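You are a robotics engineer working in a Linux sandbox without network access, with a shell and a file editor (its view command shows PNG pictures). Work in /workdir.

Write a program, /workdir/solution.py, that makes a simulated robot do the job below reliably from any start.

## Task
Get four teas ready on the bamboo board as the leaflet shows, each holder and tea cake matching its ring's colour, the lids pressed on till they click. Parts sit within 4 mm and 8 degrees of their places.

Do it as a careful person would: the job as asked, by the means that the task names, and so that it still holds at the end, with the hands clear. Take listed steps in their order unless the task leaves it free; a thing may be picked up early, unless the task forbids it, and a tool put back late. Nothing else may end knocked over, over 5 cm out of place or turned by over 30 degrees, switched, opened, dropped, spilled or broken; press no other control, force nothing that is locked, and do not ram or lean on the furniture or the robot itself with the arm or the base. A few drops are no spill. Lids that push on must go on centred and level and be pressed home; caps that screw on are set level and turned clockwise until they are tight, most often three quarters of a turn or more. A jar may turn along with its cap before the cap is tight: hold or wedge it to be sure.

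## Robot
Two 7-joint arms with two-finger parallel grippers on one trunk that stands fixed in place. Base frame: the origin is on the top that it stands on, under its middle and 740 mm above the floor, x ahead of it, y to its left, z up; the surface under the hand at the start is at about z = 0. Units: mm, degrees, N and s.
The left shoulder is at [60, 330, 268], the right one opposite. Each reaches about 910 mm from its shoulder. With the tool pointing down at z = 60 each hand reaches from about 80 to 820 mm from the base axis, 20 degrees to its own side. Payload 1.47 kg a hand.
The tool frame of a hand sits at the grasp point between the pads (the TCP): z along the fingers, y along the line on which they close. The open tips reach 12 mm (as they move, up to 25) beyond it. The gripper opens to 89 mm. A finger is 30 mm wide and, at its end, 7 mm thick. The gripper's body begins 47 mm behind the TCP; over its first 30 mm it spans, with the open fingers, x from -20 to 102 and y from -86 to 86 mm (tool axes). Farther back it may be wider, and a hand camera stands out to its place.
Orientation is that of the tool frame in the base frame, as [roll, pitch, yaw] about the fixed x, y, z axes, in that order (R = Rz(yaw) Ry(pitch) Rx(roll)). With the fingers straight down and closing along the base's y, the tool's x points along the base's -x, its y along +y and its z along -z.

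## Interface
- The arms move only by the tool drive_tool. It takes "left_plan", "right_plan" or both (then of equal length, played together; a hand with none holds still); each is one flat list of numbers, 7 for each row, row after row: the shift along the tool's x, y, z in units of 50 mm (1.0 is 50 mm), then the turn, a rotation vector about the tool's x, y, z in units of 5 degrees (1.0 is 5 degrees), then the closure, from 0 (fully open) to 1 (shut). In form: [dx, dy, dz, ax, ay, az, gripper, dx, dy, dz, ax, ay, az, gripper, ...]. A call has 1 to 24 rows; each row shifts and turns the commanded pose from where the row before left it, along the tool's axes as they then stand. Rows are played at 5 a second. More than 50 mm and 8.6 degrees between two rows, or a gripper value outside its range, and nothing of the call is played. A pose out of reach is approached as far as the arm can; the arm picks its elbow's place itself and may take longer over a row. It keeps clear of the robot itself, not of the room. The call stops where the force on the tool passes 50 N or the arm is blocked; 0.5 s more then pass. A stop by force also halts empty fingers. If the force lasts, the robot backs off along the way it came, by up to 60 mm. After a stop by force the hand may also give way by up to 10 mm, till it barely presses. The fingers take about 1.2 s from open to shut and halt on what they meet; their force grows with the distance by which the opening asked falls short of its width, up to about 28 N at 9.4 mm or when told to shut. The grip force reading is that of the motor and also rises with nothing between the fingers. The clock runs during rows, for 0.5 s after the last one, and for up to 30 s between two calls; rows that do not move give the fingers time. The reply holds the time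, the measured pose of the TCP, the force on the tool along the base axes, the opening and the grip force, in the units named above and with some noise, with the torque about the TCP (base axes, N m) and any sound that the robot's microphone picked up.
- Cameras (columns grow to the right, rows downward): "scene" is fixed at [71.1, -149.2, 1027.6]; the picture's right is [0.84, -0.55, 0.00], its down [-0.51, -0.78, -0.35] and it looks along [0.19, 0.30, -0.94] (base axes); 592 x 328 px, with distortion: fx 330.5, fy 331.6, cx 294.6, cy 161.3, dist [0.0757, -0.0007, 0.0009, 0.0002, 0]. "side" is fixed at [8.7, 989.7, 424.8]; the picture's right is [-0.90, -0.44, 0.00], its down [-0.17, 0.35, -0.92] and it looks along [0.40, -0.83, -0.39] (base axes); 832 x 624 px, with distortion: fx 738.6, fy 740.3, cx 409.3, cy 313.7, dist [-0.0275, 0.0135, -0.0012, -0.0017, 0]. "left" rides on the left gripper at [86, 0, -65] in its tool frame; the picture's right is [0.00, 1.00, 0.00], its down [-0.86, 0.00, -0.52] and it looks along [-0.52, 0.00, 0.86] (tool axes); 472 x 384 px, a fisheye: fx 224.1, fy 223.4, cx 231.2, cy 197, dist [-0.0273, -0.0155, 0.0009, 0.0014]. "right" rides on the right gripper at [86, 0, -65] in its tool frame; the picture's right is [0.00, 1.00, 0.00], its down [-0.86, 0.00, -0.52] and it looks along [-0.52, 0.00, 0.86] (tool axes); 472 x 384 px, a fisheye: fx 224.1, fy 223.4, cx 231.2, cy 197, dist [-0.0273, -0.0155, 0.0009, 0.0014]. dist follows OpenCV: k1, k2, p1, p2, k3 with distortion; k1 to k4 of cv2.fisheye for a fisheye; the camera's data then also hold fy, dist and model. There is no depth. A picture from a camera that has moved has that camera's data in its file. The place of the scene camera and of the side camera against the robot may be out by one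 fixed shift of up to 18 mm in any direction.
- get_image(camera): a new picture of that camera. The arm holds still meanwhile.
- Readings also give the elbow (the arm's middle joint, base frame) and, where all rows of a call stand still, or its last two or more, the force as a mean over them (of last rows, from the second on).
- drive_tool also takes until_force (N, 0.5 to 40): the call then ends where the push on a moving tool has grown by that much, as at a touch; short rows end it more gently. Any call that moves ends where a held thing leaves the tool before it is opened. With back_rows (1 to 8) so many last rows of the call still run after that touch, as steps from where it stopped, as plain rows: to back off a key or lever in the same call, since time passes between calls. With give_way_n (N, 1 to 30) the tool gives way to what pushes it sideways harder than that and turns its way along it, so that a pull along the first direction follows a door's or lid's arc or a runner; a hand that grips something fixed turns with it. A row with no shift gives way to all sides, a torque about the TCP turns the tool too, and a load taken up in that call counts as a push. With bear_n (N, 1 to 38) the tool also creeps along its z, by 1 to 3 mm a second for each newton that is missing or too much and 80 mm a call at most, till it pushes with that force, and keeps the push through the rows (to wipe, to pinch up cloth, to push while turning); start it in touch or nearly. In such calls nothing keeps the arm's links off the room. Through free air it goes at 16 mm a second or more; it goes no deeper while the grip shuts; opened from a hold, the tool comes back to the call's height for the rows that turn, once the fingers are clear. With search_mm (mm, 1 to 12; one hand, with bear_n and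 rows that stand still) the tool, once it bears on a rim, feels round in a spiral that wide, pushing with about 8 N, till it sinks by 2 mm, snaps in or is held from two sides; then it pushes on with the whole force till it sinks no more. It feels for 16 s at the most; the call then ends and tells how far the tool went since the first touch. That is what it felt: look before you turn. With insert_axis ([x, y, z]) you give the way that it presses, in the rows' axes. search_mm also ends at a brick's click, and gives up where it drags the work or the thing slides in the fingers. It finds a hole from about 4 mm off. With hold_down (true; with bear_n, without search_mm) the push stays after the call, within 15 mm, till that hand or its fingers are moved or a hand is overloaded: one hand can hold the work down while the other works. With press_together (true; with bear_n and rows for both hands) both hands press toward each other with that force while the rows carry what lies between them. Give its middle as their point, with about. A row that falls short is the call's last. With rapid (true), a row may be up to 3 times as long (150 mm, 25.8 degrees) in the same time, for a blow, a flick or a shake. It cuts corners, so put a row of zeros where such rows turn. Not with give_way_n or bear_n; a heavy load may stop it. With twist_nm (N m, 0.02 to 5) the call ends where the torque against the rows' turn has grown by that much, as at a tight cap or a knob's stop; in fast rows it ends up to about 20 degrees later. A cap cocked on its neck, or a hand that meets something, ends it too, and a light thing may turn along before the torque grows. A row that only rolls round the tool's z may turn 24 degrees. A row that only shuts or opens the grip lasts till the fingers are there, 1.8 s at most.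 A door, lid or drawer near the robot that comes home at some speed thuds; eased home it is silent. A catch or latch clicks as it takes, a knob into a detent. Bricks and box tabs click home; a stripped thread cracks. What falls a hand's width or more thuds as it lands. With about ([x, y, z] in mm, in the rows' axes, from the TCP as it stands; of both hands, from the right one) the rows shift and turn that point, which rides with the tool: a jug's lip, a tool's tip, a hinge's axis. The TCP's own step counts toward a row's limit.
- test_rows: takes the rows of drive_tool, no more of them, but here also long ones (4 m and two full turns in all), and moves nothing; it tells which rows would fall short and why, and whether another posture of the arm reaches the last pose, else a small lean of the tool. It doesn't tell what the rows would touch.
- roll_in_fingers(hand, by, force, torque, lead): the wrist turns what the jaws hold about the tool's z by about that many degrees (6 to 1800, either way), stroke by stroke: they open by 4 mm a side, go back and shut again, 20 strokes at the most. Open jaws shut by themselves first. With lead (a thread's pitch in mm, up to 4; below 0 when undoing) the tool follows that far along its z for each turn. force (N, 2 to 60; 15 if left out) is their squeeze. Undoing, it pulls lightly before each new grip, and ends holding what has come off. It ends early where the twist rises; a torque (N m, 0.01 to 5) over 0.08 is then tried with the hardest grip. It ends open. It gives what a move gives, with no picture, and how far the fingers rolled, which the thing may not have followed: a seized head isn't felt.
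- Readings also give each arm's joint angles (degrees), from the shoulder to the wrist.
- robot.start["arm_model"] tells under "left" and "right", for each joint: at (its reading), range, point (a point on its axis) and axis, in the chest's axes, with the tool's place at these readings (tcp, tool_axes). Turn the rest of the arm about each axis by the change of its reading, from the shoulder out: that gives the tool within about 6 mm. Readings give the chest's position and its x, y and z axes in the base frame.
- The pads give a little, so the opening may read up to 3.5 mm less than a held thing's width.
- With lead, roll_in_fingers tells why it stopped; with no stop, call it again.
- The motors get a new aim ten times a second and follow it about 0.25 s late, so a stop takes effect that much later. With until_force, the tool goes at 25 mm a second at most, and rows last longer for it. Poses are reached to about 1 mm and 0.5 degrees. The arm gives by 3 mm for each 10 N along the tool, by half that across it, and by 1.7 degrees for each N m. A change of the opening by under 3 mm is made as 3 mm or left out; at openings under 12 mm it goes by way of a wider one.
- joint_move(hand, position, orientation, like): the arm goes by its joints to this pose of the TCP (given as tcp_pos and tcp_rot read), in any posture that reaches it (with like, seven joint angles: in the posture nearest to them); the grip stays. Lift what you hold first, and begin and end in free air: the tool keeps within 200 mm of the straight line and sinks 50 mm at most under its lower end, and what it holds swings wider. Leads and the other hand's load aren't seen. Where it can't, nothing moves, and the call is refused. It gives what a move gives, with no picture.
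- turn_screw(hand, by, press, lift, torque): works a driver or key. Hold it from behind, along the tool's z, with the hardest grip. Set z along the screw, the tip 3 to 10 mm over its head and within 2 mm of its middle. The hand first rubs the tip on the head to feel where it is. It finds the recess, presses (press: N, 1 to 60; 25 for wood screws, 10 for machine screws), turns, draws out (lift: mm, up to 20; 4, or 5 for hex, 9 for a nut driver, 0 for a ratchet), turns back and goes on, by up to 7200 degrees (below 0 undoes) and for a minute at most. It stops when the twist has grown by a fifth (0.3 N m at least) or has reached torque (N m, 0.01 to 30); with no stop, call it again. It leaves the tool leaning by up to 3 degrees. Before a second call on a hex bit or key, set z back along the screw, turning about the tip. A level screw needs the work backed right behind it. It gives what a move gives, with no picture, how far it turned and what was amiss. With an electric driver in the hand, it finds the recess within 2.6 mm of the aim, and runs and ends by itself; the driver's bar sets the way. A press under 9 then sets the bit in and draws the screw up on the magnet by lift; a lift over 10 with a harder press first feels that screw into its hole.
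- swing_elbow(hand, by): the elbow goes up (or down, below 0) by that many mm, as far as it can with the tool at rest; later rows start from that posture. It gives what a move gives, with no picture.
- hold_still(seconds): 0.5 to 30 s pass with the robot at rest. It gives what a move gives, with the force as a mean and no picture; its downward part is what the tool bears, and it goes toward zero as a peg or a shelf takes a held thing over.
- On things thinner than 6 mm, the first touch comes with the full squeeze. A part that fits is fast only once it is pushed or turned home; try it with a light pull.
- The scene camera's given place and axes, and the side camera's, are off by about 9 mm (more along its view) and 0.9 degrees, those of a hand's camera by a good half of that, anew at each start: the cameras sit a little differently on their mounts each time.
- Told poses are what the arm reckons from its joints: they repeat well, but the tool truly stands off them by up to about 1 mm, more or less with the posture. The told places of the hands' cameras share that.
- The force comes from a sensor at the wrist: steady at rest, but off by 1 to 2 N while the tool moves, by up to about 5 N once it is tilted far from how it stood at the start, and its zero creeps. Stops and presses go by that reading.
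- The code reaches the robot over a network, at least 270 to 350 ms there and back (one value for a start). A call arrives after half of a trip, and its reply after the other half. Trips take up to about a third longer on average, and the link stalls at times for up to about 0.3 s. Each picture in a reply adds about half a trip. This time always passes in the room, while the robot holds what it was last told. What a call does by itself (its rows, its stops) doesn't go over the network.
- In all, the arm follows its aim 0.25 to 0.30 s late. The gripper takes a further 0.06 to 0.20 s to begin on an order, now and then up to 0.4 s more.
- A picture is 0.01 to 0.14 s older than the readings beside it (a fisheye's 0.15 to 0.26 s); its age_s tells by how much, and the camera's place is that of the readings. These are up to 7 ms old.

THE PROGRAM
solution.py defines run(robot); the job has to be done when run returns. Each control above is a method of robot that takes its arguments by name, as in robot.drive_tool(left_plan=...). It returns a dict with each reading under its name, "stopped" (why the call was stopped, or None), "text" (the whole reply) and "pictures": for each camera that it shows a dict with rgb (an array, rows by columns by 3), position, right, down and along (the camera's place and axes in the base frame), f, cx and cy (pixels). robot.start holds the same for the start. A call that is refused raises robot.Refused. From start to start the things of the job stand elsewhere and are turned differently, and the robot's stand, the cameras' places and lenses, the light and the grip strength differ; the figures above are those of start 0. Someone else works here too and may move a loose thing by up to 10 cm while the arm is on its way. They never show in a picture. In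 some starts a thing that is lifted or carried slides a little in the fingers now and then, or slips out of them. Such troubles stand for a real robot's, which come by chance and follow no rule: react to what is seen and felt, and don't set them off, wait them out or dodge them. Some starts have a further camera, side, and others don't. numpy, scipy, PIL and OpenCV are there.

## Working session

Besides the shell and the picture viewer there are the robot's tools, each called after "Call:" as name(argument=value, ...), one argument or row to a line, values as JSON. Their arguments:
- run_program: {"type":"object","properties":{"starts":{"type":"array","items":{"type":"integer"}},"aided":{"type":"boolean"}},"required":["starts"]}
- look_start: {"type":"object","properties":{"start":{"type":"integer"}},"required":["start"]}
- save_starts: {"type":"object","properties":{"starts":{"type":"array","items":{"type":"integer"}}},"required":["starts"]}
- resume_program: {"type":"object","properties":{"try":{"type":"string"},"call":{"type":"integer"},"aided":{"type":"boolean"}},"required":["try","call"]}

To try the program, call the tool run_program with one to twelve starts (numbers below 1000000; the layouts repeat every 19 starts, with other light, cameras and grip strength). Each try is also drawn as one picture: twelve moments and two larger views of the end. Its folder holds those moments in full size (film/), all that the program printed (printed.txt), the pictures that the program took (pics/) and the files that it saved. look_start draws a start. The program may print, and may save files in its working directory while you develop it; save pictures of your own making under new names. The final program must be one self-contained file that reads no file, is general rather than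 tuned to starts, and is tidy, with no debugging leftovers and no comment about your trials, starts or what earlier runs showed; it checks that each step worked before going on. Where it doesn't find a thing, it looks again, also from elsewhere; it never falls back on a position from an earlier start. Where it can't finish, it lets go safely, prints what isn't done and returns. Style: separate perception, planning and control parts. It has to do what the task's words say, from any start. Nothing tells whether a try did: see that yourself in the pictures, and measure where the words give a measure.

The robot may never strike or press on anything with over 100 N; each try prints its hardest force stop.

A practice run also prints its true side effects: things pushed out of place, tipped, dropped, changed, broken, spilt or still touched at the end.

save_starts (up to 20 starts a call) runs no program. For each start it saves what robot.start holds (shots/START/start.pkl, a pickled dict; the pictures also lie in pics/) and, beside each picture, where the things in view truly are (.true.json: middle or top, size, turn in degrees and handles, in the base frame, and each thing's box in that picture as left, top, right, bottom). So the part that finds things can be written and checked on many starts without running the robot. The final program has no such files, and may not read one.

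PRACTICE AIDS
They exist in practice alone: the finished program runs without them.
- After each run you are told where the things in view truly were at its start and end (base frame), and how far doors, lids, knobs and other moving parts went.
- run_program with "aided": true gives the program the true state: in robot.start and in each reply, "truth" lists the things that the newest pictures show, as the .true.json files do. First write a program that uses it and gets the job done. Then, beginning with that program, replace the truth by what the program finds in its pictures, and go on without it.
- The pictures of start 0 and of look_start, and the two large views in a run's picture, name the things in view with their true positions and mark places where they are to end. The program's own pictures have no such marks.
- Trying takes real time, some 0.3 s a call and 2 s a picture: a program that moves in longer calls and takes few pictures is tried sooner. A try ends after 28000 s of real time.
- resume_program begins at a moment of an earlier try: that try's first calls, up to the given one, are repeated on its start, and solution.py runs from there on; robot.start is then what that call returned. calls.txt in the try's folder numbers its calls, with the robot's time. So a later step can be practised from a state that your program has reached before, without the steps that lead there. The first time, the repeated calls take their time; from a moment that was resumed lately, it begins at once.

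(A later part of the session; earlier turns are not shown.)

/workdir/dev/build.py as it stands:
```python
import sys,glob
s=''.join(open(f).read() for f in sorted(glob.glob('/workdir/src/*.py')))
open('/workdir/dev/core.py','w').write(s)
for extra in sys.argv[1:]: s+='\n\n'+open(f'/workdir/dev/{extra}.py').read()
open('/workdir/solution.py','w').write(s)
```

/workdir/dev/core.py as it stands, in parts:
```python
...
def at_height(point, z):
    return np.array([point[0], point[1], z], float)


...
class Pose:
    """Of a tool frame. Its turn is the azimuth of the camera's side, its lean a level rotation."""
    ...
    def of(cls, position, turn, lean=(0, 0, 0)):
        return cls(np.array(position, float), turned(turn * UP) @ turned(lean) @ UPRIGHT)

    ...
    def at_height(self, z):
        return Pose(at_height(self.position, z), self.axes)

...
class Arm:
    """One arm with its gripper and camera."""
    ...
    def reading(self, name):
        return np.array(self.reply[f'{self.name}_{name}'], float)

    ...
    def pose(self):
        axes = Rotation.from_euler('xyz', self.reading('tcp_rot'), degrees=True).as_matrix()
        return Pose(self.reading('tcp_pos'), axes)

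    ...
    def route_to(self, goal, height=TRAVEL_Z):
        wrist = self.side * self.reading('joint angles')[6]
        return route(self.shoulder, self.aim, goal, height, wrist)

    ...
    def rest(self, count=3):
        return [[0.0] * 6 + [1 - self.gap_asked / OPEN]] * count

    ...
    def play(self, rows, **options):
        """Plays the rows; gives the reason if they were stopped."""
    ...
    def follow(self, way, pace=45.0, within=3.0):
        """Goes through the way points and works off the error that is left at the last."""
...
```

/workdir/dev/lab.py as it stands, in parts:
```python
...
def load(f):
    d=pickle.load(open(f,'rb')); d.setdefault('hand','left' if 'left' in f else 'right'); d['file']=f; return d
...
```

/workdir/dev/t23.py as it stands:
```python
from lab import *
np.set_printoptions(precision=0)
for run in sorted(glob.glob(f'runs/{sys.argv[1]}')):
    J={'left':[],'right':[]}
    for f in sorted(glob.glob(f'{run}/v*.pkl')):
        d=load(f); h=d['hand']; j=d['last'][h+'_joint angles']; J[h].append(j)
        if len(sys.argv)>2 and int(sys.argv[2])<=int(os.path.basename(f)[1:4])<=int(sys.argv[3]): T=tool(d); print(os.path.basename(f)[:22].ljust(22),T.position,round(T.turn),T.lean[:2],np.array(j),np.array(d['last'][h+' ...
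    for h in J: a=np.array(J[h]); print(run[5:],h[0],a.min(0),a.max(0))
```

```bash
cd /workdir && cat dev/lab.py; python3 - <<'E'
import pickle,glob
f=sorted(glob.glob('shots/*/start.pkl'))[0]
d=pickle.load(open(f,'rb'))
print(f,d.keys())
import pprint; pprint.pprint(d['arm_model'],width=180,compact=True)
E
```

```text
import sys,pickle,glob,time,os; sys.path.insert(0,'/workdir/dev')
import core
from core import *
np.set_printoptions(precision=2,suppress=True,linewidth=200)
def load(f):
    d=pickle.load(open(f,'rb')); d.setdefault('hand','left' if 'left' in f else 'right'); d['file']=f; return d
def tool(d):
    h=d['hand']; return Pose(np.array(d['last'][h+'_tcp_pos'],float),Rotation.from_euler('xyz',d['last'][h+'_tcp_rot'],degrees=True).as_matrix())
def view(d,corr=np.zeros(6)): return View(d['pic'],tool(d),d['last'][d['hand']+'_finger_gap'],corr)
def truth_parts(tr,off=12):
    out=[]
    for t in tr:
        n=t['name']; c=np.array(t['centre'],float)
        kind='holder' if 'holder' in n else 'cake' if 'cake' in n else 'lid' if 'lid' in n else 'cup' if 'guest cup' in n else None
        if not kind: continue
        if kind=='holder': c=c-off*heading(t['yaw'])
        p=Part(kind,n.split()[0],at_height(c,t['foot_top_z'][0]),turned(t["yaw"]*UP),match=1.0); p.true_tilt=t['tilt']; out.append(p)
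    return out
def truth_board(tr):
    for t in tr:
        if 'board' in t['name']: return Board(at_height(t['centre'],18),t['yaw'])
def calib(run,h):
    D=[load(f) for f in sorted(glob.glob(f'{run}/v*_{h}_cal*.pkl')+glob.glob(f'{run}/v*_{h}_first.pkl'))]
    V=[view(d) for d in D]
    return calibrate(V,truth_board(D[0]['truth'])),truth_board(D[0]['truth'])
def draw(v,rgb,parts,scale=3,gain=1.5,others=None):
    im=cv2.resize(np.clip(rgb[:,:,::-1]*float(gain),0,255).astype(np.uint8),None,fx=scale,fy=scale,interpolation=cv2.INTER_CUBIC)
    for p in parts:
        pts,n,off,sh=part_edges(v,p,1.5,[q for q in (others or parts) if q is not p])
        for (u,w),o in zip((v.project(pts)[0]+.5)*scale-.5,off):
            cv2.circle(im,(int(round(u)),int(round(w))),1,(255,0,255) if np.isfinite(o) else (0,0,255),-1)
    return im
def crop(v,im,p,scale,size=480):
    u=(v.project(p.on_axis(p.height/2))[0]*scale).astype(int)+size
    return cv2.copyMakeBorder(im,size,size,size,size,0)[u[1]-size//2:u[1]+size//2,u[0]-size//2:u[0]+size//2]
def sheet(ims,cols,out='/tmp/m.png'):
    ims=list(ims)
    while len(ims)%cols: ims.append(ims[0]*0)
    cv2.imwrite(out,np.vstack([np.hstack(ims[i:i+cols]) for i in range(0,len(ims),cols)]))
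shots/0/start.pkl dict_keys(['stopped', 'text', 'time', 'left_tcp_pos', 'left_tcp_rot', 'left_contact_force', 'left_moment', 'left_finger_gap', 'left_finger_force', 'left_joint angles', 'left_elbow', 'right_tcp_pos', 'right_tcp_rot', 'right_contact_force', 'right_moment', 'right_finger_gap', 'right_finger_force', 'right_joint angles', 'right_elbow', 'chest position', 'chest axes', 'pictures', 'arm_model'])
{'left': {'at': [-46.72, -17.43, 25.05, 124.44, 7.61, 71.71, 154.87],
          'axis': [[0.0, 0.0, -1.0], [-0.728, 0.6856, 0.0], [0.2053, 0.218, -0.9541], [-0.3827, 0.9151, 0.1268], [-0.859, -0.4029, 0.3158], [-0.4243, 0.9055, 0.0012],
                   [0.0024, -0.0002, 1.0]],
          'point': [[60.0, 330.0, 0.0], [60.0, 330.0, 0.0], [-0.2, 266.1, 279.6], [47.1, 283.9, 293.8], [367.7, 422.9, 258.5], [367.7, 422.9, 258.5], [436.3, 455.1, 161.4]],
          'range': [[-175.0, 175.0], [-116.0, 118.0], [-175.0, 175.0], [-3.0, 181.0], [-175.0, 175.0], [-95.0, 178.0], [-175.0, 175.0]],
          'slides': [False, False, False, False, False, False, False],
          'tcp': [435.9, 455.1, 11.6],
          'tool_axes': [[-1.0, 0.0005, 0.0024], [0.0005, 1.0, 0.0002], [-0.0024, 0.0002, -1.0]]},
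 'right': {'at': [16.58, 13.32, 22.22, 96.75, -5.06, 71.03, -139.77],
           'axis': [[0.0, 0.0, 1.0], [-0.2854, 0.9584, 0.0], [0.2209, 0.0658, 0.9731], [-0.617, 0.7821, 0.0872], [0.7242, 0.6076, -0.3262], [-0.6418, 0.7669, 0.0037],
                    [-0.0033, 0.0021, -1.0]],
           'point': [[60.0, -330.0, 0.0], [60.0, -330.0, 0.0], [124.7, -310.7, 285.1], [164.4, -278.2, 273.9], [436.3, -59.4, 235.2], [436.3, -59.4, 235.2], [494.2, -10.4, 138.1]],
           'range': [[-175.0, 175.0], [-116.0, 118.0], [-175.0, 175.0], [-3.0, 181.0], [-175.0, 175.0], [-95.0, 178.0], [-175.0, 175.0]],
           'slides': [False, False, False, False, False, False, False],
           'tcp': [493.7, -10.1, -11.7],
           'tool_axes': [[-1.0, 0.0053, 0.0033], [0.0053, 1.0, 0.0021], [-0.0033, 0.0021, -1.0]]}}
```

```bash
cd /workdir && python3 - <<'E'
import pickle,glob,numpy as np
np.set_printoptions(precision=0,suppress=True,linewidth=200)
for f in sorted(glob.glob('shots/*/start.pkl'),key=lambda f:int(f.split('/')[1])):
    d=pickle.load(open(f,'rb'))
    print(f.split('/')[1].rjust(3),*[str(np.array(d[h+k])) for h in('left','right') for k in ('_joint angles','_elbow','_tcp_pos')])
E
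python3 dev/t23.py '019_start23' 0 200 | grep left | head -60; grep -n "pic 2[2-4] " -A6 runs/019_start20/log.txt | head -60
```

```text
  0 [-47. -17.  25. 124.   8.  72. 155.] [ 47. 284. 562.] [436. 455. 279.] [  17.   13.   22.   97.   -5.   71. -140.] [ 164. -278.  542.] [494. -10. 256.]
  1 [  38.  -22.  -16.  127.   -6.   75. -156.] [ 19. 381. 558.] [411. 212. 296.] [  61.  -25.  -23.  121.  -10.   82. -139.] [  39. -409.  554.] [ 367. -138.  336.]
  2 [  61.  -26.  -23.  123.  -10.   82. -138.] [ 38. 414. 553.] [365. 141. 331.] [  63.  -25.  -24.  124.  -10.   79. -138.] [  43. -410.  554.] [ 368. -133.  318.]
  3 [  61.  -25.  -23.  122.  -10.   81. -138.] [ 40. 409. 554.] [368. 135. 329.] [  72.  -45.  -42.  128.  -28.   88. -139.] [  39. -512.  502.] [ 380. -264.  315.]
  4 [  51.  -27.  -41.  130.  -18.   72. -161.] [ 26. 428. 547.] [434. 311. 263.] [  30.    2.    4.  109.   -0.   70. -145.] [ 110. -296.  559.] [460. -55. 267.]
  5 [  40.  -11.  -13.  124.   -3.   67. -152.] [ 63. 343. 565.] [438. 150. 254.] [ 103.  -25.  -70.  119.  -24.   71. -137.] [ 132. -423.  542.] [ 464. -160.  251.]
  6 [  39.  -17.  -15.  120.   -4.   77. -154.] [ 38. 365. 563.] [425. 183. 312.] [  83.  -20.  -50.  118.  -16.   76. -141.] [  92. -405.  554.] [ 436. -154.  298.]
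  7 [  39.  -15.  -15.  128.   -4.   67. -154.] [ 47. 357. 564.] [428. 176. 254.] [  83.  -17.  -50.  117.  -13.   74. -142.] [  94. -387.  558.] [ 441. -139.  289.]
  8 [  80.  -51.  -44.  127.  -33.   94. -134.] [ 59. 537. 482.] [377. 269. 322.] [  14.    2.   13.  112.   -0.   67. -153.] [ 115. -304.  559.] [ 490. -110.  250.]
  9 [  40.  -12.  -13.  123.   -3.   69. -152.] [ 58. 347. 565.] [436. 155. 270.] [  80.  -33.  -47.  122.  -24.   82. -138.] [  75. -464.  533.] [ 414. -206.  310.]
 10 [  37.  -21.  -16.  132.   -6.   68. -156.] [ 23. 377. 560.] [411. 213. 254.] [  48.  -21.  -12.  122.   -4.   78. -142.] [  31. -379.  560.] [ 372. -122.  318.]
 11 [  68.  -33.  -42.  133.  -22.   73. -143.] [ 45. 460. 536.] [403. 229. 260.] [  39.  -12.   -0.  120.   -0.   72. -141.] [  53. -336.  566.] [385. -69. 290.]
 12 [  37.  -22.  -17.  132.   -7.   69. -156.] [ 19. 380. 559.] [409. 216. 263.] [  83.  -23.  -52.  126.  -19.   70. -140.] [  91. -419.  551.] [ 432. -167.  255.]
 13 [  39.  -15.  -14.  123.   -4.   72. -153.] [ 47. 357. 564.] [430. 171. 284.] [  47.   -8.  -18.  121.   -3.   66. -150.] [  77. -336.  565.] [ 444. -130.  253.]
 14 [  38.  -19.  -15.  126.   -5.   73. -155.] [ 33. 369. 562.] [420. 193. 285.] [  50.  -19.  -13.  122.   -4.   77. -141.] [  37. -375.  561.] [ 375. -113.  311.]
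 15 [  52.  -34.  -18.  126.  -10.   86. -143.] [ -3. 438. 538.] [341. 192. 347.] [  58.  -28.  -21.  122.  -10.   85. -140.] [  26. -421.  549.] [ 359. -157.  346.]
 16 [  39.  -13.  -14.  124.   -3.   69. -153.] [ 56. 350. 565.] [434. 160. 265.] [  59.  -27.  -21.  121.   -9.   84. -140.] [  31. -415.  552.] [ 362. -149.  347.]
 17 [  39.  -13.  -14.  125.   -3.   68. -153.] [ 56. 349. 565.] [434. 161. 259.] [  76.  -38.  -48.  132.  -28.   77. -138.] [  62. -488.  520.] [ 402. -230.  264.]
 18 [-46. -42.  27. 129.  17.  90. 155.] [-35. 199. 518.] [352. 356. 343.] [  21.    5.   16.  107.   -2.   69. -142.] [ 125. -289.  556.] [462. -32. 256.]
v007_left_calibrate_ca [336.  71. 129.] 64 [-0. -0.] [ 133.   71. -104.  138.   67.   85.   58.] [-90.  97. 377.]
v008_left_calibrate_ca [296.  90. 200.] -46 [-0. -0.] [ 154.   54. -121.  142.   45.   78.  -39.] [-118.  193.  463.]
v009_left_calibrate_ca [331. 126. 130.] -46 [-0. -0.] [ 145.   47. -111.  148.   50.   64.  -47.] [-77. 173. 481.]
v010_left_calibrate_ca [314.  49. 130.] -156 [-0.  0.] [ 157.   25. -110.  142.   31.   51. -131.] [-20. 242. 541.]
v011_left_survey.pkl   [320. 420. 259.] 90 [0. 0.] [  92.   66. -136.  143.   40.   94.   27.] [ 88.  76. 421.]
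v012_left_survey.pkl   [231. 260. 219.] 0 [ 0. -0.] [ 150.   80. -147.  160.   33.   96.  -19.] [-169.  165.  361.]
v013_left_approach.pkl [230. 322. 150.] -50 [-0. 10.] [ 153.   69. -142.  170.   26.   81.  -69.] [-155.  182.  411.]
v014_left_descend.pkl  [229. 322.  82.] -50 [-0. 10.] [ 153.   63. -128.  177.   41.   68.  -71.] [-140.  179.  429.]
v015_left_descend.pkl  [229. 323.  50.] -50 [-0. 10.] [135. 104. -96. 174.  76. 105. -92.] [-105.   92.  200.]
v016_left_take.pkl     [229. 323. 150.] -50 [-0. 10.] [ 128.   93. -127.  167.   44.  100.  -92.] [-90.  74. 285.]
v017_left_carry.pkl    [348. 146. 150.] -66 [-0. 10.] [ 129.   63. -106.  137.   50.   83.  -75.] [-59. 100. 415.]
v018_left_carry.pkl    [347. 146.  72.] -66 [-0. 10.] [126.  61. -93. 142.  58.  72. -75.] [-48.  94. 414.]
v019_left_seen_in_plac [347. 146. 151.] -66 [-0.  0.] [ 135.   59. -112.  145.   55.   76.  -78.] [-76. 125. 436.]
v020_left_approach.pkl [230. 480. 152.] 100 [-0. -0.] [  91.   66. -135.  165.   42.   77.   22.] [ 92.  76. 419.]
v021_left_descend.pkl  [229. 481.  79.] 100 [-0. -0.] [  91.   57. -120.  172.   55.   61.   20.] [100.  98. 450.]
v022_left_descend.pkl  [229. 481.  48.] 100 [-0. -0.] [  89.   49. -113.  172.   62.   52.   18.] [113. 123. 475.]
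v023_left_take.pkl     [229. 480. 151.] 100 [ 0. -0.] [  91.   66. -135.  165.   42.   76.   22.] [ 92.  77. 422.]
v024_left_carry.pkl    [245.  34. 151.] -104 [-0. -0.] [ 161.   53. -112.  144.   52.   72.  -87.] [-135.  213.  460.]
v025_left_carry.pkl    [244.  34.  70.] -105 [ 0. -0.] [156.  50. -95. 148.  62.  59. -92.] [-119.  191.  462.]
v026_left_seen_in_plac [243.  34. 150.] -104 [-0.  0.] [ 162.   52. -112.  144.   50.   71.  -86.] [-133.  218.  465.]
v058_left_approach.pkl [445. 284. 151.] -10 [11.  0.] [ 111.   43. -104.  139.   37.   58.  -28.] [ 39. 134. 491.]
v059_left_descend.pkl  [446. 284. 114.] -10 [11.  0.] [107.  41. -96. 141.  40.  52. -29.] [ 56. 134. 492.]
v060_left_descend.pkl  [446. 285.  81.] -10 [11.  0.] [102.  40. -89. 142.  42.  46. -29.] [ 72. 133. 491.]
v061_left_take.pkl     [445. 284. 182.] -10 [11.  0.] [ 113.   43. -109.  136.   34.   63.  -28.] [ 31. 137. 493.]
v062_left_carry.pkl    [296. 148. 182.] -40 [11. -0.] [ 158.   63. -122.  151.   41.   73.  -35.] [-153.  196.  427.]
v063_left_carry.pkl    [327. 123. 135.] -40 [11. -0.] [ 149.   56. -108.  148.   47.   63.  -35.] [-114.  167.  447.]
v064_left_seen_in_plac [317. 172. 150.] -40 [0. 0.] [ 150.   51. -122.  153.   45.   68.  -46.] [-100.  186.  474.]
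v065_left_approach.pkl [442. 496. 149.] 20 [-11.   0.] [  89.    6. -118.  134.   20.   53.  -22.] [107. 326. 562.]
v066_left_descend.pkl  [442. 494. 113.] 20 [-11.   0.] [  87.   -3. -115.  136.   12.   45.  -16.] [106. 368. 560.]
v067_left_descend.pkl  [441. 494.  80.] 20 [-11.   0.] [  92.  -10. -120.  138.    3.   38.  -10.] [109. 406. 552.]
v068_left_take.pkl     [442. 494. 181.] 20 [-11.   0.] [  89.   11. -120.  131.   24.   60.  -24.] [106. 299. 560.]
v069_left_carry.pkl    [233. 197. 183.] -40 [-11.   0.] [ 153.   70. -138.  160.   46.   94.  -54.] [-156.  179.  406.]
v070_left_carry.pkl    [263. 169. 135.] -40 [-11.   1.] [ 148.   61. -123.  158.   55.   84.  -54.] [-123.  166.  436.]
v071_left_seen_in_plac [213. 172. 150.] -40 [-0. -0.] [ 165.   83. -127.  164.   53.   92.  -43.] [-206.  214.  336.]
v072_left_approach.pkl [380. 391. 149.] 10 [-0.  0.] [ 100.   50. -116.  149.   48.   68.  -39.] [ 68. 115. 474.]
v073_left_descend.pkl  [380. 391.  59.] 10 [-0.  0.] [ 92.  43. -97. 153.  59.  52. -43.] [107. 135. 488.]
v074_left_descend.pkl  [380. 390.  30.] 10 [-0.  0.] [ 85.  41. -87. 153.  64.  47. -46.] [128. 143. 489.]
v075_left_take.pkl     [380. 390. 149.] 10 [-0.  0.] [ 101.   49. -117.  149.   47.   68.  -39.] [ 66. 118. 477.]
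v076_left_carry.pkl    [186. 196. 149.] -40 [-0.  0.] [ 165.   96. -130.  169.   52.  104.  -46.] [-215.  216.  271.]
v077_left_carry.pkl    [243. 148. 122.] -40 [-0. -0.] [ 154.   85. -115.  160.   65.   93.  -48.] [-178.  158.  316.]
v078_left_seen_in_plac [186. 194. 149.] -40 [-0. -0.] [ 166.   96. -130.  169.   52.  103.  -45.] [-216.  219.  271.]
v079_left_approach.pkl [300. 391. 148.] 10 [-0.  0.] [ 113.   61. -130.  162.   44.   74.  -42.] [  2.  93. 438.]
v080_left_descend.pkl  [300. 391.  58.] 10 [-0.  0.] [ 110.   49. -111.  168.   60.   55.  -46.] [ 36. 115. 473.]
v081_left_descend.pkl  [300. 391.  30.] 10 [-0.  0.] [ 104.   42. -102.  168.   66.   46.  -49.] [ 63. 134. 492.]
v082_left_take.pkl     [300. 392. 148.] 10 [-0.  0.] [ 113.   62. -130.  162.   44.   74.  -42.] [  3.  92. 438.]
v083_left_carry.pkl    [296.  94. 149.] -50 [-0. -0.] [ 147.   63. -112.  146.   57.   79.  -51.] [-126.  153.  419.]
v084_left_carry.pkl    [345.  37. 121.] -50 [-0. -0.] [133.  58. -98. 134.  62.  74. -49.] [-69. 115. 428.]
v085_left_carry.pkl    [346.  37. 120.] -50 [-0. -0.] [133.  58. -97. 134.  62.  73. -49.] [-68. 114. 428.]
v086_left_seen_in_plac [299.  92. 148.] -50 [-0. -0.] [ 147.   62. -112.  146.   57.   78.  -51.] [-122.  152.  422.]
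v087_left_seen_in_plac [273.  21. 149.] 10 [-0. -0.] [ 149.   63. -107.  138.   60.   80.   19.] [-131.  155.  415.]
v120_left_approach.pkl [341. 303. 148.] -10 [-0. -0.] [ 140.   44. -135.  158.   35.   61.  -32.] [-52. 187. 504.]
v121_left_descend.pkl  [341. 303.  56.] -10 [-0.  0.] [ 134.   26. -120.  164.   40.   36.  -33.] [ 20. 224. 543.]
v122_left_descend.pkl  [341. 302.  34.] -10 [-0.  0.] [ 129.   19. -114.  165.   38.   29.  -31.] [ 50. 242. 552.]
v123_left_take.pkl     [340. 302. 150.] -10 [-0.  0.] [ 140.   44. -135.  158.   34.   61.  -32.] [-53. 188. 504.]
v124_left_carry.pkl    [395. 202. 149.] -130 [-0. -0.] [ 153.   22. -133.  146.   20.   52. -125.] [ 11. 262. 554.]
v125_left_carry.pkl    [346. 146. 123.] -130 [-0. -0.] [ 154.   29. -121.  150.   32.   51. -122.] [-25. 238. 538.]
v126_left_seen_in_plac [395. 204. 150.] -130 [-0.  0.] [ 146.   25. -127.  146.   25.   53. -130.] [  3. 242. 547.]
v127_left_approach.pkl [341. 479. 150.] 30 [-0. -0.] [  96.   40. -126.  152.   37.   60.  -28.] [ 84. 162. 513.]
v128_left_descend.pkl  [342. 478.  57.] 30 [-0. -0.] [  85.   23. -106.  157.   40.   36.  -27.] [119. 232. 543.]
v129_left_descend.pkl  [341. 479.  34.] 30 [-0. -0.] [ 76.  18. -97. 158.  38.  29. -26.] [131. 263. 549.]
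94:      pic 22 [203.2, 389.6, 53.0] [-0.9  0.7 -0.6]
95-    close blue holder [202.3 386.    4. ] turn 121 tilt 0.0 match 0.82 err [ 0.1 -0.8 -0. ] tilt 0 dturn 0.0
96-      drive left 3  [203.3, 389.7, 53.5] F [-0.7, -0.5, 3.5] gap 59.2 16.6 t 168.7  
97-      drive left 5  [203.3, 389.7, 68.1] F [0.0, -0.2, -0.2] gap 58.8 16.1 t 170.5  
98-      drive left 7  [203.0, 389.9, 149.8] F [0.1, -0.3, -0.2] gap 58.8 16.1 t 172.6  
99:      pic 23 [203.0, 389.9, 149.8] [-1.   0.4 -0.4]
100-    hold [13.4  0.  47.3] blue holder [202.8 386.3 100.8] turn 120 tilt 0.1 match 0.66 err [-0.5 -0.6  0.8] tilt 0 dturn -2.2
101-carry t=172.6
102-      drive left 24  [221.3, 104.2, 150.1] F [-0.2, 0.5, -0.7] gap 58.8 16.4 t 178.9  
103-      drive left 10  [213.8, -14.9, 149.8] F [-0.1, 0.7, -1.0] gap 58.8 15.7 t 181.7  
104:      pic 24 [213.8, -14.9, 149.8] [-0.8  0.8 -0.4]
105-    hold [13.4 -0.  47.3] blue holder [215.8 -11.8 100.8] turn -94 tilt 0.2 match 0.84 err [0.4 1.1 0.8] tilt 0 dturn -2.4
106-    board True [272.1  39.2  18. ] -94.4
107-      drive left 4  [215.0, -15.8, 149.9] F [-0.1, 0.8, -0.8] gap 58.8 15.7 t 184.1  
108-      drive left 15 {'until_force': 4} [214.5, -15.4, 75.6] F [-0.3, 0.6, -0.7] gap 58.8 16.2 t 187.9  
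109-      drive left 3  [214.7, -15.4, 75.7] F [-0.3, 0.6, -0.8] gap 58.8 15.7 t 189.3  
110-      drive left 4  [213.7, -15.1, 74.7] F [0.0, 0.7, -1.0] gap 58.8 16.3 t 190.9  
```

```bash
cd /workdir && grep -n -E " 17[0-4]\.[0-9] s" runs/019_start20/calls.txt; grep -n -E "pic 1[56] " -B1 runs/019_start23/log.txt; cat > dev/e6.py <<'E'
def run(robot):
    np.set_printoptions(precision=1,suppress=True,linewidth=200)
    robot.start.setdefault('arm_model',{'left':{'point':[[60,330,268]]},'right':{'point':[[60,-330,268]]}})
    arm=Arm(robot,'left'); arm.gap_asked=54
    def st(tag): print(tag,arm.reply['time'],arm.reading('joint angles'),arm.reading('elbow'),arm.pose.position,round(arm.pose.turn,1),arm.pose.lean,arm.gap,arm.reply['stopped'],[l for l in arm.reply['text'].split('\n') if not l.startswith(('left_','right_','chest','time'))])
    def swing(by=400):
        try: arm.reply=robot.swing_elbow(hand='left',by=by)
        except robot.Refused as e: print('refused',e)
        st('swing')
    st('start'); swing(); arm.play(arm.rest()); st('rest')
    goal=Pose.of((214,-15,150),-124,arm.aim.lean)
    way=arm.route_to(goal,150)
    arm.follow(way[:2],30); st('kept off'); swing(); 
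    arm.follow(way[2:],30); st('there'); swing(); swing()
    arm.follow([goal.at_height(110)],10); st('low')
E
python3 dev/build.py e6
```

```text
77:77 170.5 s drive_tool
78:78 172.6 s drive_tool
79:79 172.9 s get_image
51-      drive left 3  [228.9, 322.8, 50.4] F [-0.2, 0.3, 0.2] gap 77.9 0.0 t 106.2  
52:      pic 15 [228.9, 322.8, 50.4] [-1.1  0.6 -0.5]
--
56-      drive left 7  [228.6, 323.1, 149.8] F [0.1, 0.0, -0.2] gap 59.7 15.7 t 113.9  
57:      pic 16 [228.6, 323.1, 149.8] [-1.1  0.6 -0.5]
```

```bash
cd /workdir && grep -n -E " 113\.9 s" runs/019_start23/calls.txt
```

```text
47:47 113.9 s drive_tool
```

Call:
resume_program(
  try="019_start20",
  call=78,
)

```text
start 20: the program ran to its end; ended at 192 s after 9 calls; force stops 0; side effects: tea holder blue is still touched; picture: runs/021_start20/film.png
truly, at the start (base frame, mm): bamboo cup board middle [272.0, 39.0, 9.0], turned -94.0 degrees; blue cup holder middle [196.0, 397.0, 25.0], turned 121.0 degrees; white guest cup middle [452.0, 415.0, 41.0], turned -130.0 degrees; blue tea cake middle [380.0, -260.0, 14.0], turned 0.0 degrees; green cup holder middle [231.0, 260.0, 25.0], turned -75.0 degrees; white guest cup middle [452.0, 265.0, 41.0], turned -50.0 degrees; green tea cake middle [300.0, -260.0, 14.0], turned 0.0 degrees; yellow cup holder middle [231.0, -180.0, 25.0], turned 75.0 degrees; white guest cup middle [452.0, -185.0, 41.0], turned -130.0 degrees; yellow tea cake middle [300.0, 340.0, 14.0], turned 0.0 degrees; red cup holder middle [231.0, -340.0, 25.0], turned -75.0 degrees; white guest cup middle [452.0, -335.0, 41.0], turned -50.0 degrees; red tea cake middle [380.0, 340.0, 14.0], turned 0.0 degrees; white cup lid middle [340.0, 428.0, 13.0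], turned 0.0 degrees; white cup lid middle [340.0, 252.0, 13.0], turned 0.0 degrees; white cup lid middle [340.0, -172.0, 13.0], turned 0.0 degrees
truly, at the end (base frame, mm): bamboo cup board middle [272.0, 39.0, 9.0], turned -94.0 degrees; blue cup holder middle [216.0, -25.0, 81.0], turned -92.0 degrees; white guest cup middle [452.0, 415.0, 41.0], turned -130.0 degrees; blue tea cake middle [380.0, -260.0, 14.0], turned 0.0 degrees; green cup holder middle [327.0, 78.0, 29.0], turned -96.0 degrees; white guest cup middle [452.0, 265.0, 41.0], turned -50.0 degrees; green tea cake middle [300.0, -260.0, 14.0], turned 0.0 degrees; yellow cup holder middle [231.0, -180.0, 25.0], turned 75.0 degrees; white guest cup middle [452.0, -185.0, 41.0], turned -130.0 degrees; yellow tea cake middle [300.0, 340.0, 14.0], turned 0.0 degrees; red cup holder middle [231.0, -340.0, 25.0], turned -75.0 degrees; white guest cup middle [452.0, -335.0, 41.0], turned -50.0 degrees; red tea cake middle [380.0, 340.0, 14.0], turned 0.0 degrees; white cup lid middle [340.0, 428.0, 13.0], turned 0.0 degrees; white cup lid middle [340.0, 252.0, 13.0], turned 0.0 degrees; white cup lid middle [340.0, -172.0, 13.0], turned 0.0 degrees
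start 172.6 [ 13.3 -87.6 -55.3 168.3 -35.3  92.9  94.9] [-214.1  439.1  310.2] [203.1 389.8 149.8] 90.0 [ 0.2 20.1  0. ] 58.8 None ["left joints allow a turn about the tool's z of: [210.0, -100.0]"]
swing 174.5 [-38.9 -56.1  -5.1 171.   10.7  78.7  45.2] [-109.9  198.9  475. ] [203.  389.8 149.8] 89.8 [ 0.2 19.9 -0. ] 58.8 None ['left hand out of reach, approached as far as the arm can: row 1']
rest 175.9 [-39.2 -56.   -5.1 171.   10.8  78.8  45. ] [-108.9  199.   475. ] [202.9 389.6 149.8] 89.9 [ 0.2 20.1 -0. ] 58.8 None ["left joints allow a turn about the tool's z of: [210.0, -110.0]"]
kept off 177.9 [-36.1 -43.6  -3.8 165.7  13.6  71.3  45.4] [-74.2 235.9 516. ] [239.9 405.1 149.6] 89.9 [ 0.2 20.1 -0. ] 58.8 None ["left joints allow a turn about the tool's z of: [290.0, -150.0]"]
swing 179.0 [-36.2 -43.6  -3.8 165.7  13.6  71.3  45.4] [-74.2 235.9 516. ] [239.9 405.1 149.6] 89.9 [ 0.2 20.1 -0. ] 58.8 None ['left hand out of reach, approached as far as the arm can: row 1']
there 187.2 [ 33.7  -2.5  40.3 132.  -15.4  63.5 -41.5] [ 64.  287.  561.9] [214.2 -15.1 149.9] -123.9 [ 0.4 20.  -0. ] 58.8 None ["left joints allow a turn about the tool's z of: [130.0, -210.0]"]
swing 188.3 [ 33.7  -2.5  40.3 132.1 -15.4  63.5 -41.5] [ 64.  287.  561.9] [214.2 -15.  149.9] -123.9 [ 0.3 20.  -0. ] 58.8 None ['left hand out of reach, approached as far as the arm can: row 1']
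swing 189.4 [ 33.7  -2.5  40.3 132.1 -15.4  63.5 -41.5] [ 64.  287.  561.9] [214.2 -15.  149.9] -123.9 [ 0.3 20.  -0. ] 58.8 None ['left hand out of reach, approached as far as the arm can: row 1']
low 191.7 [ 33.7   3.1  40.3 134.4 -20.5  58.  -36.4] [ 87.9 270.9 557.9] [215.1 -14.9 109.5] -123.9 [ 0.3 20.  -0. ] 58.8 None ["left joints allow a turn about the tool's z of: [140.0, -210.0]"]
```

Call:
resume_program(
  try="019_start23",
  call=47,
)

```text
start 23: the program ran to its end; ended at 129 s after 8 calls; force stops 0; side effects: tea holder green is still touched; picture: runs/022_start23/film.png
truly, at the start (base frame, mm): bamboo cup board middle [295.0, 90.0, 9.0], turned -90.0 degrees; blue cup holder middle [224.0, 492.0, 25.0], turned 116.0 degrees; white guest cup middle [452.0, 465.0, 41.0], turned -130.0 degrees; blue tea cake middle [380.0, -210.0, 14.0], turned 0.0 degrees; green cup holder middle [231.0, 310.0, 25.0], turned -75.0 degrees; white guest cup middle [452.0, 315.0, 41.0], turned -50.0 degrees; green tea cake middle [300.0, -210.0, 14.0], turned 0.0 degrees; yellow cup holder middle [231.0, -130.0, 25.0], turned 75.0 degrees; white guest cup middle [452.0, -135.0, 41.0], turned -130.0 degrees; yellow tea cake middle [300.0, 390.0, 14.0], turned 0.0 degrees; red cup holder middle [231.0, -290.0, 25.0], turned -75.0 degrees; white guest cup middle [452.0, -285.0, 41.0], turned -50.0 degrees; red tea cake middle [380.0, 390.0, 14.0], turned 0.0 degrees; white cup lid middle [340.0, 478.0, 13.0], turned 0.0 degrees; white cup lid middle [340.0, 302.0, 13.0], turned 0.0 degrees; white cup lid middle [340.0, -122.0, 13.0], turned 0.0 degrees
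truly, at the end (base frame, mm): bamboo cup board middle [295.0, 90.0, 9.0], turned -90.0 degrees; blue cup holder middle [224.0, 492.0, 25.0], turned 116.0 degrees; white guest cup middle [452.0, 465.0, 41.0], turned -130.0 degrees; blue tea cake middle [380.0, -210.0, 14.0], turned 0.0 degrees; green cup holder middle [204.0, -20.0, 83.0], turned -149.0 degrees; white guest cup middle [452.0, 315.0, 41.0], turned -50.0 degrees; green tea cake middle [300.0, -210.0, 14.0], turned 0.0 degrees; yellow cup holder middle [231.0, -130.0, 25.0], turned 75.0 degrees; white guest cup middle [452.0, -135.0, 41.0], turned -130.0 degrees; yellow tea cake middle [300.0, 390.0, 14.0], turned 0.0 degrees; red cup holder middle [231.0, -290.0, 25.0], turned -75.0 degrees; white guest cup middle [452.0, -285.0, 41.0], turned -50.0 degrees; red tea cake middle [380.0, 390.0, 14.0], turned 0.0 degrees; white cup lid middle [340.0, 478.0, 13.0], turned 0.0 degrees; white cup lid middle [340.0, 302.0, 13.0], turned 0.0 degrees; white cup lid middle [340.0, -122.0, 13.0], turned 0.0 degrees
start 113.9 [ 128.5   92.7 -126.6  166.6   44.5  100.4  -92.5] [-90.2  74.  285. ] [228.7 322.9 150.2] -50.1 [-0.1 10.   0. ] 59.7 None ["left joints allow a turn about the tool's z of: [120.0, 0.0]"]
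swing 115.7 [ 170.9   60.8 -159.7  171.1   10.4   75.1  -53.3] [-166.   275.   454.1] [228.8 322.8 150. ] -50.1 [-0.1 10.   0. ] 59.7 None ['left hand out of reach, approached as far as the arm can: row 1']
rest 117.2 [ 170.8   60.8 -159.7  171.1   10.4   75.1  -53.4] [-166.   275.   454.1] [228.8 322.8 150.2] -50.2 [-0.1 10.   0. ] 59.7 None ["left joints allow a turn about the tool's z of: [120.0, -190.0]"]
kept off 118.9 [ 163.9   53.6 -153.8  167.4   13.9   70.3  -56.7] [-133.   250.1  479.8] [254.9 321.4 149.5] -50.2 [-0.1 10.   0. ] 59.7 None ["left joints allow a turn about the tool's z of: [120.0, -160.0]"]
swing 120.1 [ 168.9   52.  -158.8  167.7    9.7   69.4  -52.8] [-133.   272.9  487.2] [254.7 321.5 149.5] -50.2 [-0.1 10.   0. ] 59.7 None ['left hand out of reach, approached as far as the arm can: row 1']
there 124.2 [ 161.2   55.8 -102.1  134.1   46.4   73.7  -93. ] [-147.  205.  442.] [214.  -15.  149.4] -123.9 [ 0.1 10.3 -0. ] 59.7 None ["left joints allow a turn about the tool's z of: [100.0, -30.0]"]
swing 125.8 [ 173.4   26.1 -106.5  137.    19.1   57.9  -71.1] [-48.9 266.8 537.8] [213.9 -15.4 149.4] -123.9 [ 0.1 10.2 -0. ] 59.7 None ['left hand out of reach, approached as far as the arm can: row 1']
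swing 127.0 [ 175.1   23.9 -107.8  137.2   16.5   57.2  -69. ] [-39.  271.1 542.1] [213.8 -15.1 149.2] -123.9 [ 0.1 10.3 -0. ] 59.7 None ['left hand out of reach, approached as far as the arm can: row 1']
low 129.2 [165.5  23.  -96.4 139.9  18.7  50.3 -69.4] [-33.  252.1 540. ] [213.9 -14.5 109.6] -123.9 [ 0.1 10.3 -0. ] 59.7 None ["left joints allow a turn about the tool's z of: [120.0, -150.0]"]
```

```bash
cd /workdir && grep -H -E "SLID|slipped|left the tool|thud" runs/01[3-9]*/log.txt | cut -c1-220 | head -70
```

```text
runs/014_start0/log.txt:      drive left 3  [204.2, 85.7, 170.4] F [0.3, 0.6, -0.3] gap 88.9 0.0 t 276.1  thud
runs/014_start2/log.txt:      drive right 3  [451.7, -186.5, 75.3] F [-0.3, 0.4, 0.2] gap 61.6 2.1 t 429.2 stopped in row 3 (right hand): the held thing left the tool; the commanded pose is now the measured one 
runs/014_start2/log.txt:      drive right 3  [451.6, -335.4, 170.0] F [0.0, 0.6, 0.3] gap 88.7 0.1 t 484.6  thud
runs/014_start2/log.txt:      drive left 15  [338.2, 266.9, 171.8] F [0.1, -0.3, 0.2] gap 61.2 1.4 t 590.2 stopped in row 6 (left hand): the held thing left the tool; the commanded pose is now the measured one 
runs/014_start2/log.txt:   SETBACK in carry the left arm stopped: stopped in row 6 (left hand): the held thing left the tool; the commanded pose is now the measured one
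runs/014_start2/log.txt:      drive right 5  [450.7, -334.7, 89.4] F [-0.4, 0.6, -0.2] gap 67.6 1.3 t 642.6 stopped in row 3 (right hand): the held thing left the tool; the commanded pose is now the measured one 
runs/014_start2/log.txt:   SETBACK in take the right arm stopped: stopped in row 3 (right hand): the held thing left the tool; the commanded pose is now the measured one
runs/014_start2/log.txt:      drive right 9  [449.9, -334.7, 153.4] F [-0.3, 0.3, -1.2] gap 64.0 1.7 t 644.3 stopped in row 5 (right hand): the held thing left the tool; the commanded pose is now the measured one 
runs/014_start2/log.txt:   SETBACK in recover the right arm stopped: stopped in row 5 (right hand): the held thing left the tool; the commanded pose is now the measured one
runs/014_start2/log.txt:<run_path>.Setback: the right arm stopped: stopped in row 3 (right hand): the held thing left the tool; the commanded pose is now the measured one
runs/014_start2/log.txt:<run_path>.Setback: the right arm stopped: stopped in row 5 (right hand): the held thing left the tool; the commanded pose is now the measured one
runs/014_start9/log.txt:      drive left 5  [430.8, 268.3, 81.7] F [0.1, -0.8, -0.2] gap 64.0 6.4 t 430.7 stopped in row 1 (left hand): the held thing left the tool; the commanded pose is now the measured one 
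runs/014_start9/log.txt:   SETBACK in take the left arm stopped: stopped in row 1 (left hand): the held thing left the tool; the commanded pose is now the measured one
runs/014_start9/log.txt:      drive left 5 {'until_force': 3} [232.3, 92.6, 82.2] F [0.7, -0.6, 0.7] gap 61.2 0.6 t 497.3 stopped in row 5 (left hand): the held thing left the tool; the commanded pose is now the measured
runs/014_start9/log.txt:      drive right 3  [193.1, -84.2, 170.4] F [0.6, -0.4, -0.3] gap 88.4 0.0 t 689.0  thud
runs/014_start9/log.txt:      drive right 3  [297.0, 27.4, 170.3] F [0.1, -0.1, -0.3] gap 88.4 0.2 t 778.5  thud
runs/015_start0/log.txt:   lift gap 64.9 5.6 rel [  0.1  -0.3 -44.9] tilt 0 yaw -47.0 37.9 stopped in row 2 (right hand): the held thing left the tool; 
runs/015_start0/log.txt:   grip gap 62.0 1.5 rel [  1.5  -0.1 -43. ] tilt 0 yaw -45.0 166.7 stopped in row 3 (right hand): the held thing left the tool; 
runs/015_start0/log.txt:   lift gap 61.2 0.0 rel [  0.4  -0.1 -58.5] tilt 0 yaw -45.0 168.0 stopped in row 3 (right hand): the held thing left the tool; 
runs/015_start0/log.txt:   up gap 59.2 0.1 rel [  0.2  -1.2 -74.4] tilt 0 yaw -45.0 255.8 stopped in row 2 (right hand): the held thing left the tool; 
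runs/015_start2/log.txt:   grip gap 65.2 1.1 rel [  0.2   0.3 -34.6] tilt 0 yaw -131.0 22.2 stopped in row 3 (right hand): the held thing left the tool; 
runs/015_start2/log.txt:   grip gap 62.3 10.7 rel [ -0.5   0.4 -34.8] tilt 0 yaw -135.0 91.6 stopped in row 3 (right hand): the held thing left the tool; 
runs/015_start2/log.txt:   up gap 61.2 1.5 rel [ -0.3   0.1 -45.8] tilt 0 yaw -135.0 183.7 stopped in row 1 (right hand): the held thing left the tool; 
runs/016_start0/log.txt:      SLID yellow cup holder [-2.4 -0.3  0.8] tilt 1 at [310.0, 75.0, 125.0] t 234.2
runs/016_start0/log.txt:      SLID white guest cup [ 0.6 -0.5 -2.4] tilt 0 at [310.0, 199.0, 50.0] t 442.7
runs/016_start0/log.txt:      SLID red tea cake [-0.7 -0.1 38.4] tilt 1 at [204.0, 197.0, 28.0] t 542.7
runs/016_start0/log.txt:      SLID yellow tea cake [-0.4  0.8 37.1] tilt 1 at [309.0, 88.0, 28.0] t 618.2
runs/016_start0/log.txt:      SLID blue tea cake [-0.7 -0.4 39.7] tilt 1 at [206.0, 85.0, 28.0] t 751.8
runs/016_start0/log.txt:      SLID green tea cake [ 0.6  0.  40.1] tilt 1 at [310.0, 200.0, 28.0] t 800.3
runs/016_start0/log.txt:      SLID white cup lid [ 0.4 -0.3  0.5] tilt 4 at [311.0, 86.0, 107.0] t 862.9
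runs/016_start0/log.txt:      SLID white cup lid [-0.1 -0.1 -0.4] tilt 1 at [311.0, 86.0, 92.0] t 868.5
runs/016_start0/log.txt:      SLID white cup lid [  0.2   0.3 100.9] tilt 0 at [311.0, 86.0, 91.0] t 912.7
runs/016_start0/log.txt:      SLID white cup lid [ 61.3 401.1 -17.9] tilt 0 at [311.0, 86.0, 91.0] t 917.1
runs/016_start0/log.txt:      SLID white cup lid [-76.8   1.8   9.7] tilt 0 at [311.0, 86.0, 91.0] t 920.1
runs/016_start0/log.txt:      SLID white cup lid [ -2.2  -0.4 -22.4] tilt 0 at [311.0, 86.0, 91.0] t 921.9
runs/016_start0/log.txt:      SLID white cup lid [-0.9  0.  -7.9] tilt 0 at [311.0, 86.0, 91.0] t 925.2
runs/016_start0/log.txt:      SLID white cup lid [-1.1  0.6 -5.2] tilt 0 at [311.0, 86.0, 91.0] t 927.7
runs/016_start0/log.txt:      SLID white cup lid [-1.6  0.1 -1.7] tilt 0 at [311.0, 86.0, 91.0] t 935.8
runs/016_start0/log.txt:      SLID white cup lid [ 2.   0.  -1.1] tilt 0 at [311.0, 86.0, 91.0] t 939.2
runs/016_start0/log.txt:      SLID white cup lid [-0.7 -0.1  0.5] tilt 6 at [309.0, 198.0, 129.0] t 982.7
runs/016_start0/log.txt:      SLID white cup lid [ 0.3 -0.4 -0.3] tilt 2 at [310.0, 197.0, 92.0] t 991.8
runs/016_start0/log.txt:      SLID white cup lid [-0.6 -0.3 -0.3] tilt 6 at [205.0, 194.0, 129.0] t 1046.5
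runs/016_start0/log.txt:      SLID white cup lid [ 0.2 -0.3  0.3] tilt 2 at [206.0, 194.0, 92.0] t 1053.8
runs/016_start12/log.txt:      SLID red tea cake [-0.3 -0.4  4.2] tilt 1 at [194.0, 154.0, 128.0] t 565.4
runs/016_start12/log.txt:      SLID red tea cake [ 0.5  0.3 41.3] tilt 0 at [243.0, 95.0, 28.0] t 578.8
runs/016_start12/log.txt:      SLID yellow tea cake [ 0.1 -0.7 38.5] tilt 0 at [348.0, -14.0, 28.0] t 657.1
runs/016_start12/log.txt:      SLID blue tea cake [ 0.2  0.1 40.8] tilt 0 at [243.0, -14.0, 28.0] t 757.5
runs/016_start12/log.txt:      SLID green tea cake [ 0.5  1.2 40.2] tilt 1 at [347.0, 97.0, 28.0] t 807.4
runs/016_start12/log.txt:      SLID white cup lid [-0.3 -0.1 -0. ] tilt 6 at [345.0, -14.0, 107.0] t 850.7
runs/016_start12/log.txt:      SLID white cup lid [-0.4  0.   0.6] tilt 3 at [344.0, -14.0, 93.0] t 858.6
runs/016_start12/log.txt:      SLID white cup lid [-0.6  0.5 -0.3] tilt 0 at [344.0, -15.0, 91.0] t 870.7
runs/016_start12/log.txt:      SLID white cup lid [ -0.1   0.4 100.6] tilt 0 at [344.0, -15.0, 91.0] t 904.3
runs/016_start12/log.txt:      SLID white cup lid [136.4 399.7   1.6] tilt 0 at [344.0, -15.0, 91.0] t 908.9
runs/016_start12/log.txt:      SLID white cup lid [-75.1   1.    0.1] tilt 0 at [344.0, -15.0, 91.0] t 912.1
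runs/016_start12/log.txt:      SLID white cup lid [ -0.4   0.1 -26. ] tilt 0 at [344.0, -15.0, 91.0] t 914.2
runs/016_start12/log.txt:      SLID white cup lid [-0.7  0.7 -7.6] tilt 0 at [344.0, -15.0, 91.0] t 917.8
runs/016_start12/log.txt:      SLID white cup lid [ 0.1 -0.  -3.1] tilt 0 at [344.0, -15.0, 91.0] t 919.8
runs/016_start16/log.txt:      SLID white guest cup [ 0.1 -0.1 -2.2] tilt 0 at [318.0, -21.0, 49.0] t 367.5
runs/016_start16/log.txt:      SLID white guest cup [ 0.3 -0.3 -3.5] tilt 0 at [317.0, 92.0, 49.0] t 471.1
runs/016_start16/log.txt:      SLID red tea cake [-1.  -0.6 39.9] tilt 0 at [212.0, 92.0, 28.0] t 570.1
runs/016_start16/log.txt:      SLID yellow tea cake [-0.2  0.5 40.1] tilt 0 at [317.0, -20.0, 28.0] t 619.0
runs/016_start16/log.txt:      SLID blue tea cake [-0.6 -0.6 40.3] tilt 0 at [213.0, -24.0, 28.0] t 678.9
runs/016_start16/log.txt:      SLID green tea cake [-1.8  7.4 39.7] tilt 1 at [322.0, 85.0, 28.0] t 727.6
runs/016_start16/log.txt:      SLID white cup lid [  0.9   0.1 101. ] tilt 0 at [318.0, -21.0, 91.0] t 856.6
runs/016_start16/log.txt:      SLID white cup lid [159.8 409.7  -0.2] tilt 0 at [318.0, -21.0, 91.0] t 861.0
runs/016_start16/log.txt:      SLID white cup lid [-74.3  -0.7  -0.6] tilt 0 at [318.0, -21.0, 91.0] t 864.2
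runs/016_start16/log.txt:      SLID white cup lid [  0.2   0.1 -25.5] tilt 0 at [318.0, -21.0, 91.0] t 866.2
runs/016_start16/log.txt:      SLID white cup lid [ 0.3 -0.1 -8.6] tilt 0 at [318.0, -21.0, 91.0] t 869.7
runs/016_start16/log.txt:      SLID white cup lid [-1.3  0.3 -2.6] tilt 0 at [318.0, -21.0, 91.0] t 871.7
runs/016_start18/log.txt:      SLID blue cup holder [ 2.  -1.1  0. ] tilt 0 at [247.0, 208.0, 126.0] t 175.6
```

```bash
cd /workdir && grep -H -E "slipped|left the tool|thud" runs/01[6-9]*/log.txt | cut -c1-200 | head -40; echo; grep -H -E "SLID" runs/019*/log.txt | grep -v "lid" | cut -c1-200
```

```text
runs/016_start2/log.txt:      drive left 5  [452.1, 265.5, 86.0] F [-0.1, -0.5, 0.3] gap 56.0 1.3 t 522.9 stopped in row 2 (left hand): the held thing left the tool; the commanded pose is now the meas
runs/016_start2/log.txt:   SETBACK in take the left arm stopped: stopped in row 2 (left hand): the held thing left the tool; the commanded pose is now the measured one
runs/016_start2/log.txt:      drive left 5  [452.6, 415.5, 84.6] F [-0.1, -0.5, 0.5] gap 60.4 12.5 t 572.2 stopped in row 2 (left hand): the held thing left the tool; the commanded pose is now the mea
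runs/016_start2/log.txt:   SETBACK in take the left arm stopped: stopped in row 2 (left hand): the held thing left the tool; the commanded pose is now the measured one
runs/016_start3/log.txt:      drive right 11  [315.9, -91.1, 172.4] F [-0.1, 0.1, -0.1] gap 54.3 0.1 t 364.7 stopped in row 11 (right hand): the held thing left the tool; the commanded pose is now the
runs/016_start3/log.txt:   SETBACK in carry the right arm stopped: stopped in row 11 (right hand): the held thing left the tool; the commanded pose is now the measured one
runs/016_start5/log.txt:      drive right 3  [452.7, -185.6, 77.6] F [0.6, 0.0, 1.3] gap 55.1 6.6 t 364.4 stopped in row 3 (right hand): the held thing left the tool; the commanded pose is now the mea
runs/016_start5/log.txt:      drive right 3  [452.7, -185.6, 76.7] F [0.5, -0.2, 0.7] gap 55.6 2.4 t 365.5 stopped in row 3 (right hand): the held thing left the tool; the commanded pose is now the me
runs/016_start5/log.txt:      drive right 3  [451.8, -334.4, 77.8] F [1.0, -0.4, -0.1] gap 61.9 8.0 t 415.7 stopped in row 3 (right hand): the held thing left the tool; the commanded pose is now the m
runs/016_start5/log.txt:      drive right 3  [243.6, -24.5, 84.6] F [0.7, -0.1, 0.2] gap 58.8 9.3 t 465.1 stopped in row 3 (right hand): the held thing left the tool; the commanded pose is now the mea
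runs/016_start5/log.txt:      drive right 3  [243.7, -24.5, 85.0] F [0.3, 0.0, 1.0] gap 59.3 11.7 t 466.4 stopped in row 3 (right hand): the held thing left the tool; the commanded pose is now the mea
runs/016_start5/log.txt:      drive left 3  [451.1, 264.5, 77.3] F [0.0, -0.1, 0.4] gap 59.3 11.2 t 522.8 stopped in row 3 (left hand): the held thing left the tool; the commanded pose is now the meas
runs/016_start5/log.txt:      drive left 3  [452.1, 414.5, 76.1] F [0.0, 0.0, 0.2] gap 59.3 8.2 t 572.5 stopped in row 3 (left hand): the held thing left the tool; the commanded pose is now the measur
runs/016_start5/log.txt:      drive left 3  [452.0, 414.6, 76.1] F [-0.2, 0.1, 0.2] gap 60.8 6.5 t 574.0 stopped in row 3 (left hand): the held thing left the tool; the commanded pose is now the measu

runs/019_start20/log.txt:      SLID blue cup holder [ 1.   0.1 -0.7] tilt 17 at [291.0, 32.0, 219.0] t 225.9
runs/019_start20/log.txt:      SLID blue cup holder [-0.8  0.2  0.6] tilt 20 at [294.0, 37.0, 235.0] t 228.2
runs/019_start20/log.txt:      SLID blue cup holder [ 0.1  0.3 -0.7] tilt 3 at [231.0, -20.0, 138.0] t 234.4
runs/019_start20/log.txt:      SLID blue cup holder [-0.2 -0.4  0.2] tilt 0 at [214.0, -25.0, 121.0] t 236.6
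runs/019_start20/log.txt:      SLID blue cup holder [ 0.1 -0.2  0.3] tilt 17 at [290.0, 33.0, 218.0] t 257.3
runs/019_start20/log.txt:      SLID blue cup holder [-0.   0.3  0.2] tilt 20 at [293.0, 38.0, 235.0] t 259.5
runs/019_start20/log.txt:      SLID blue cup holder [ 0.3 -0.  -0.8] tilt 0 at [193.0, 398.0, 120.0] t 265.2
runs/019_start3/log.txt:      SLID green cup holder [0.7 0.6 0.1] tilt 3 at [347.0, 34.0, 127.0] t 132.8
runs/019_start3/log.txt:      SLID green cup holder [-1.6 -0.5  1.3] tilt 0 at [347.0, 35.0, 29.0] t 145.2
runs/019_start3/log.txt:      SLID white guest cup [-0.6  0.6 -2.9] tilt 1 at [216.0, 77.0, 144.0] t 528.6
```

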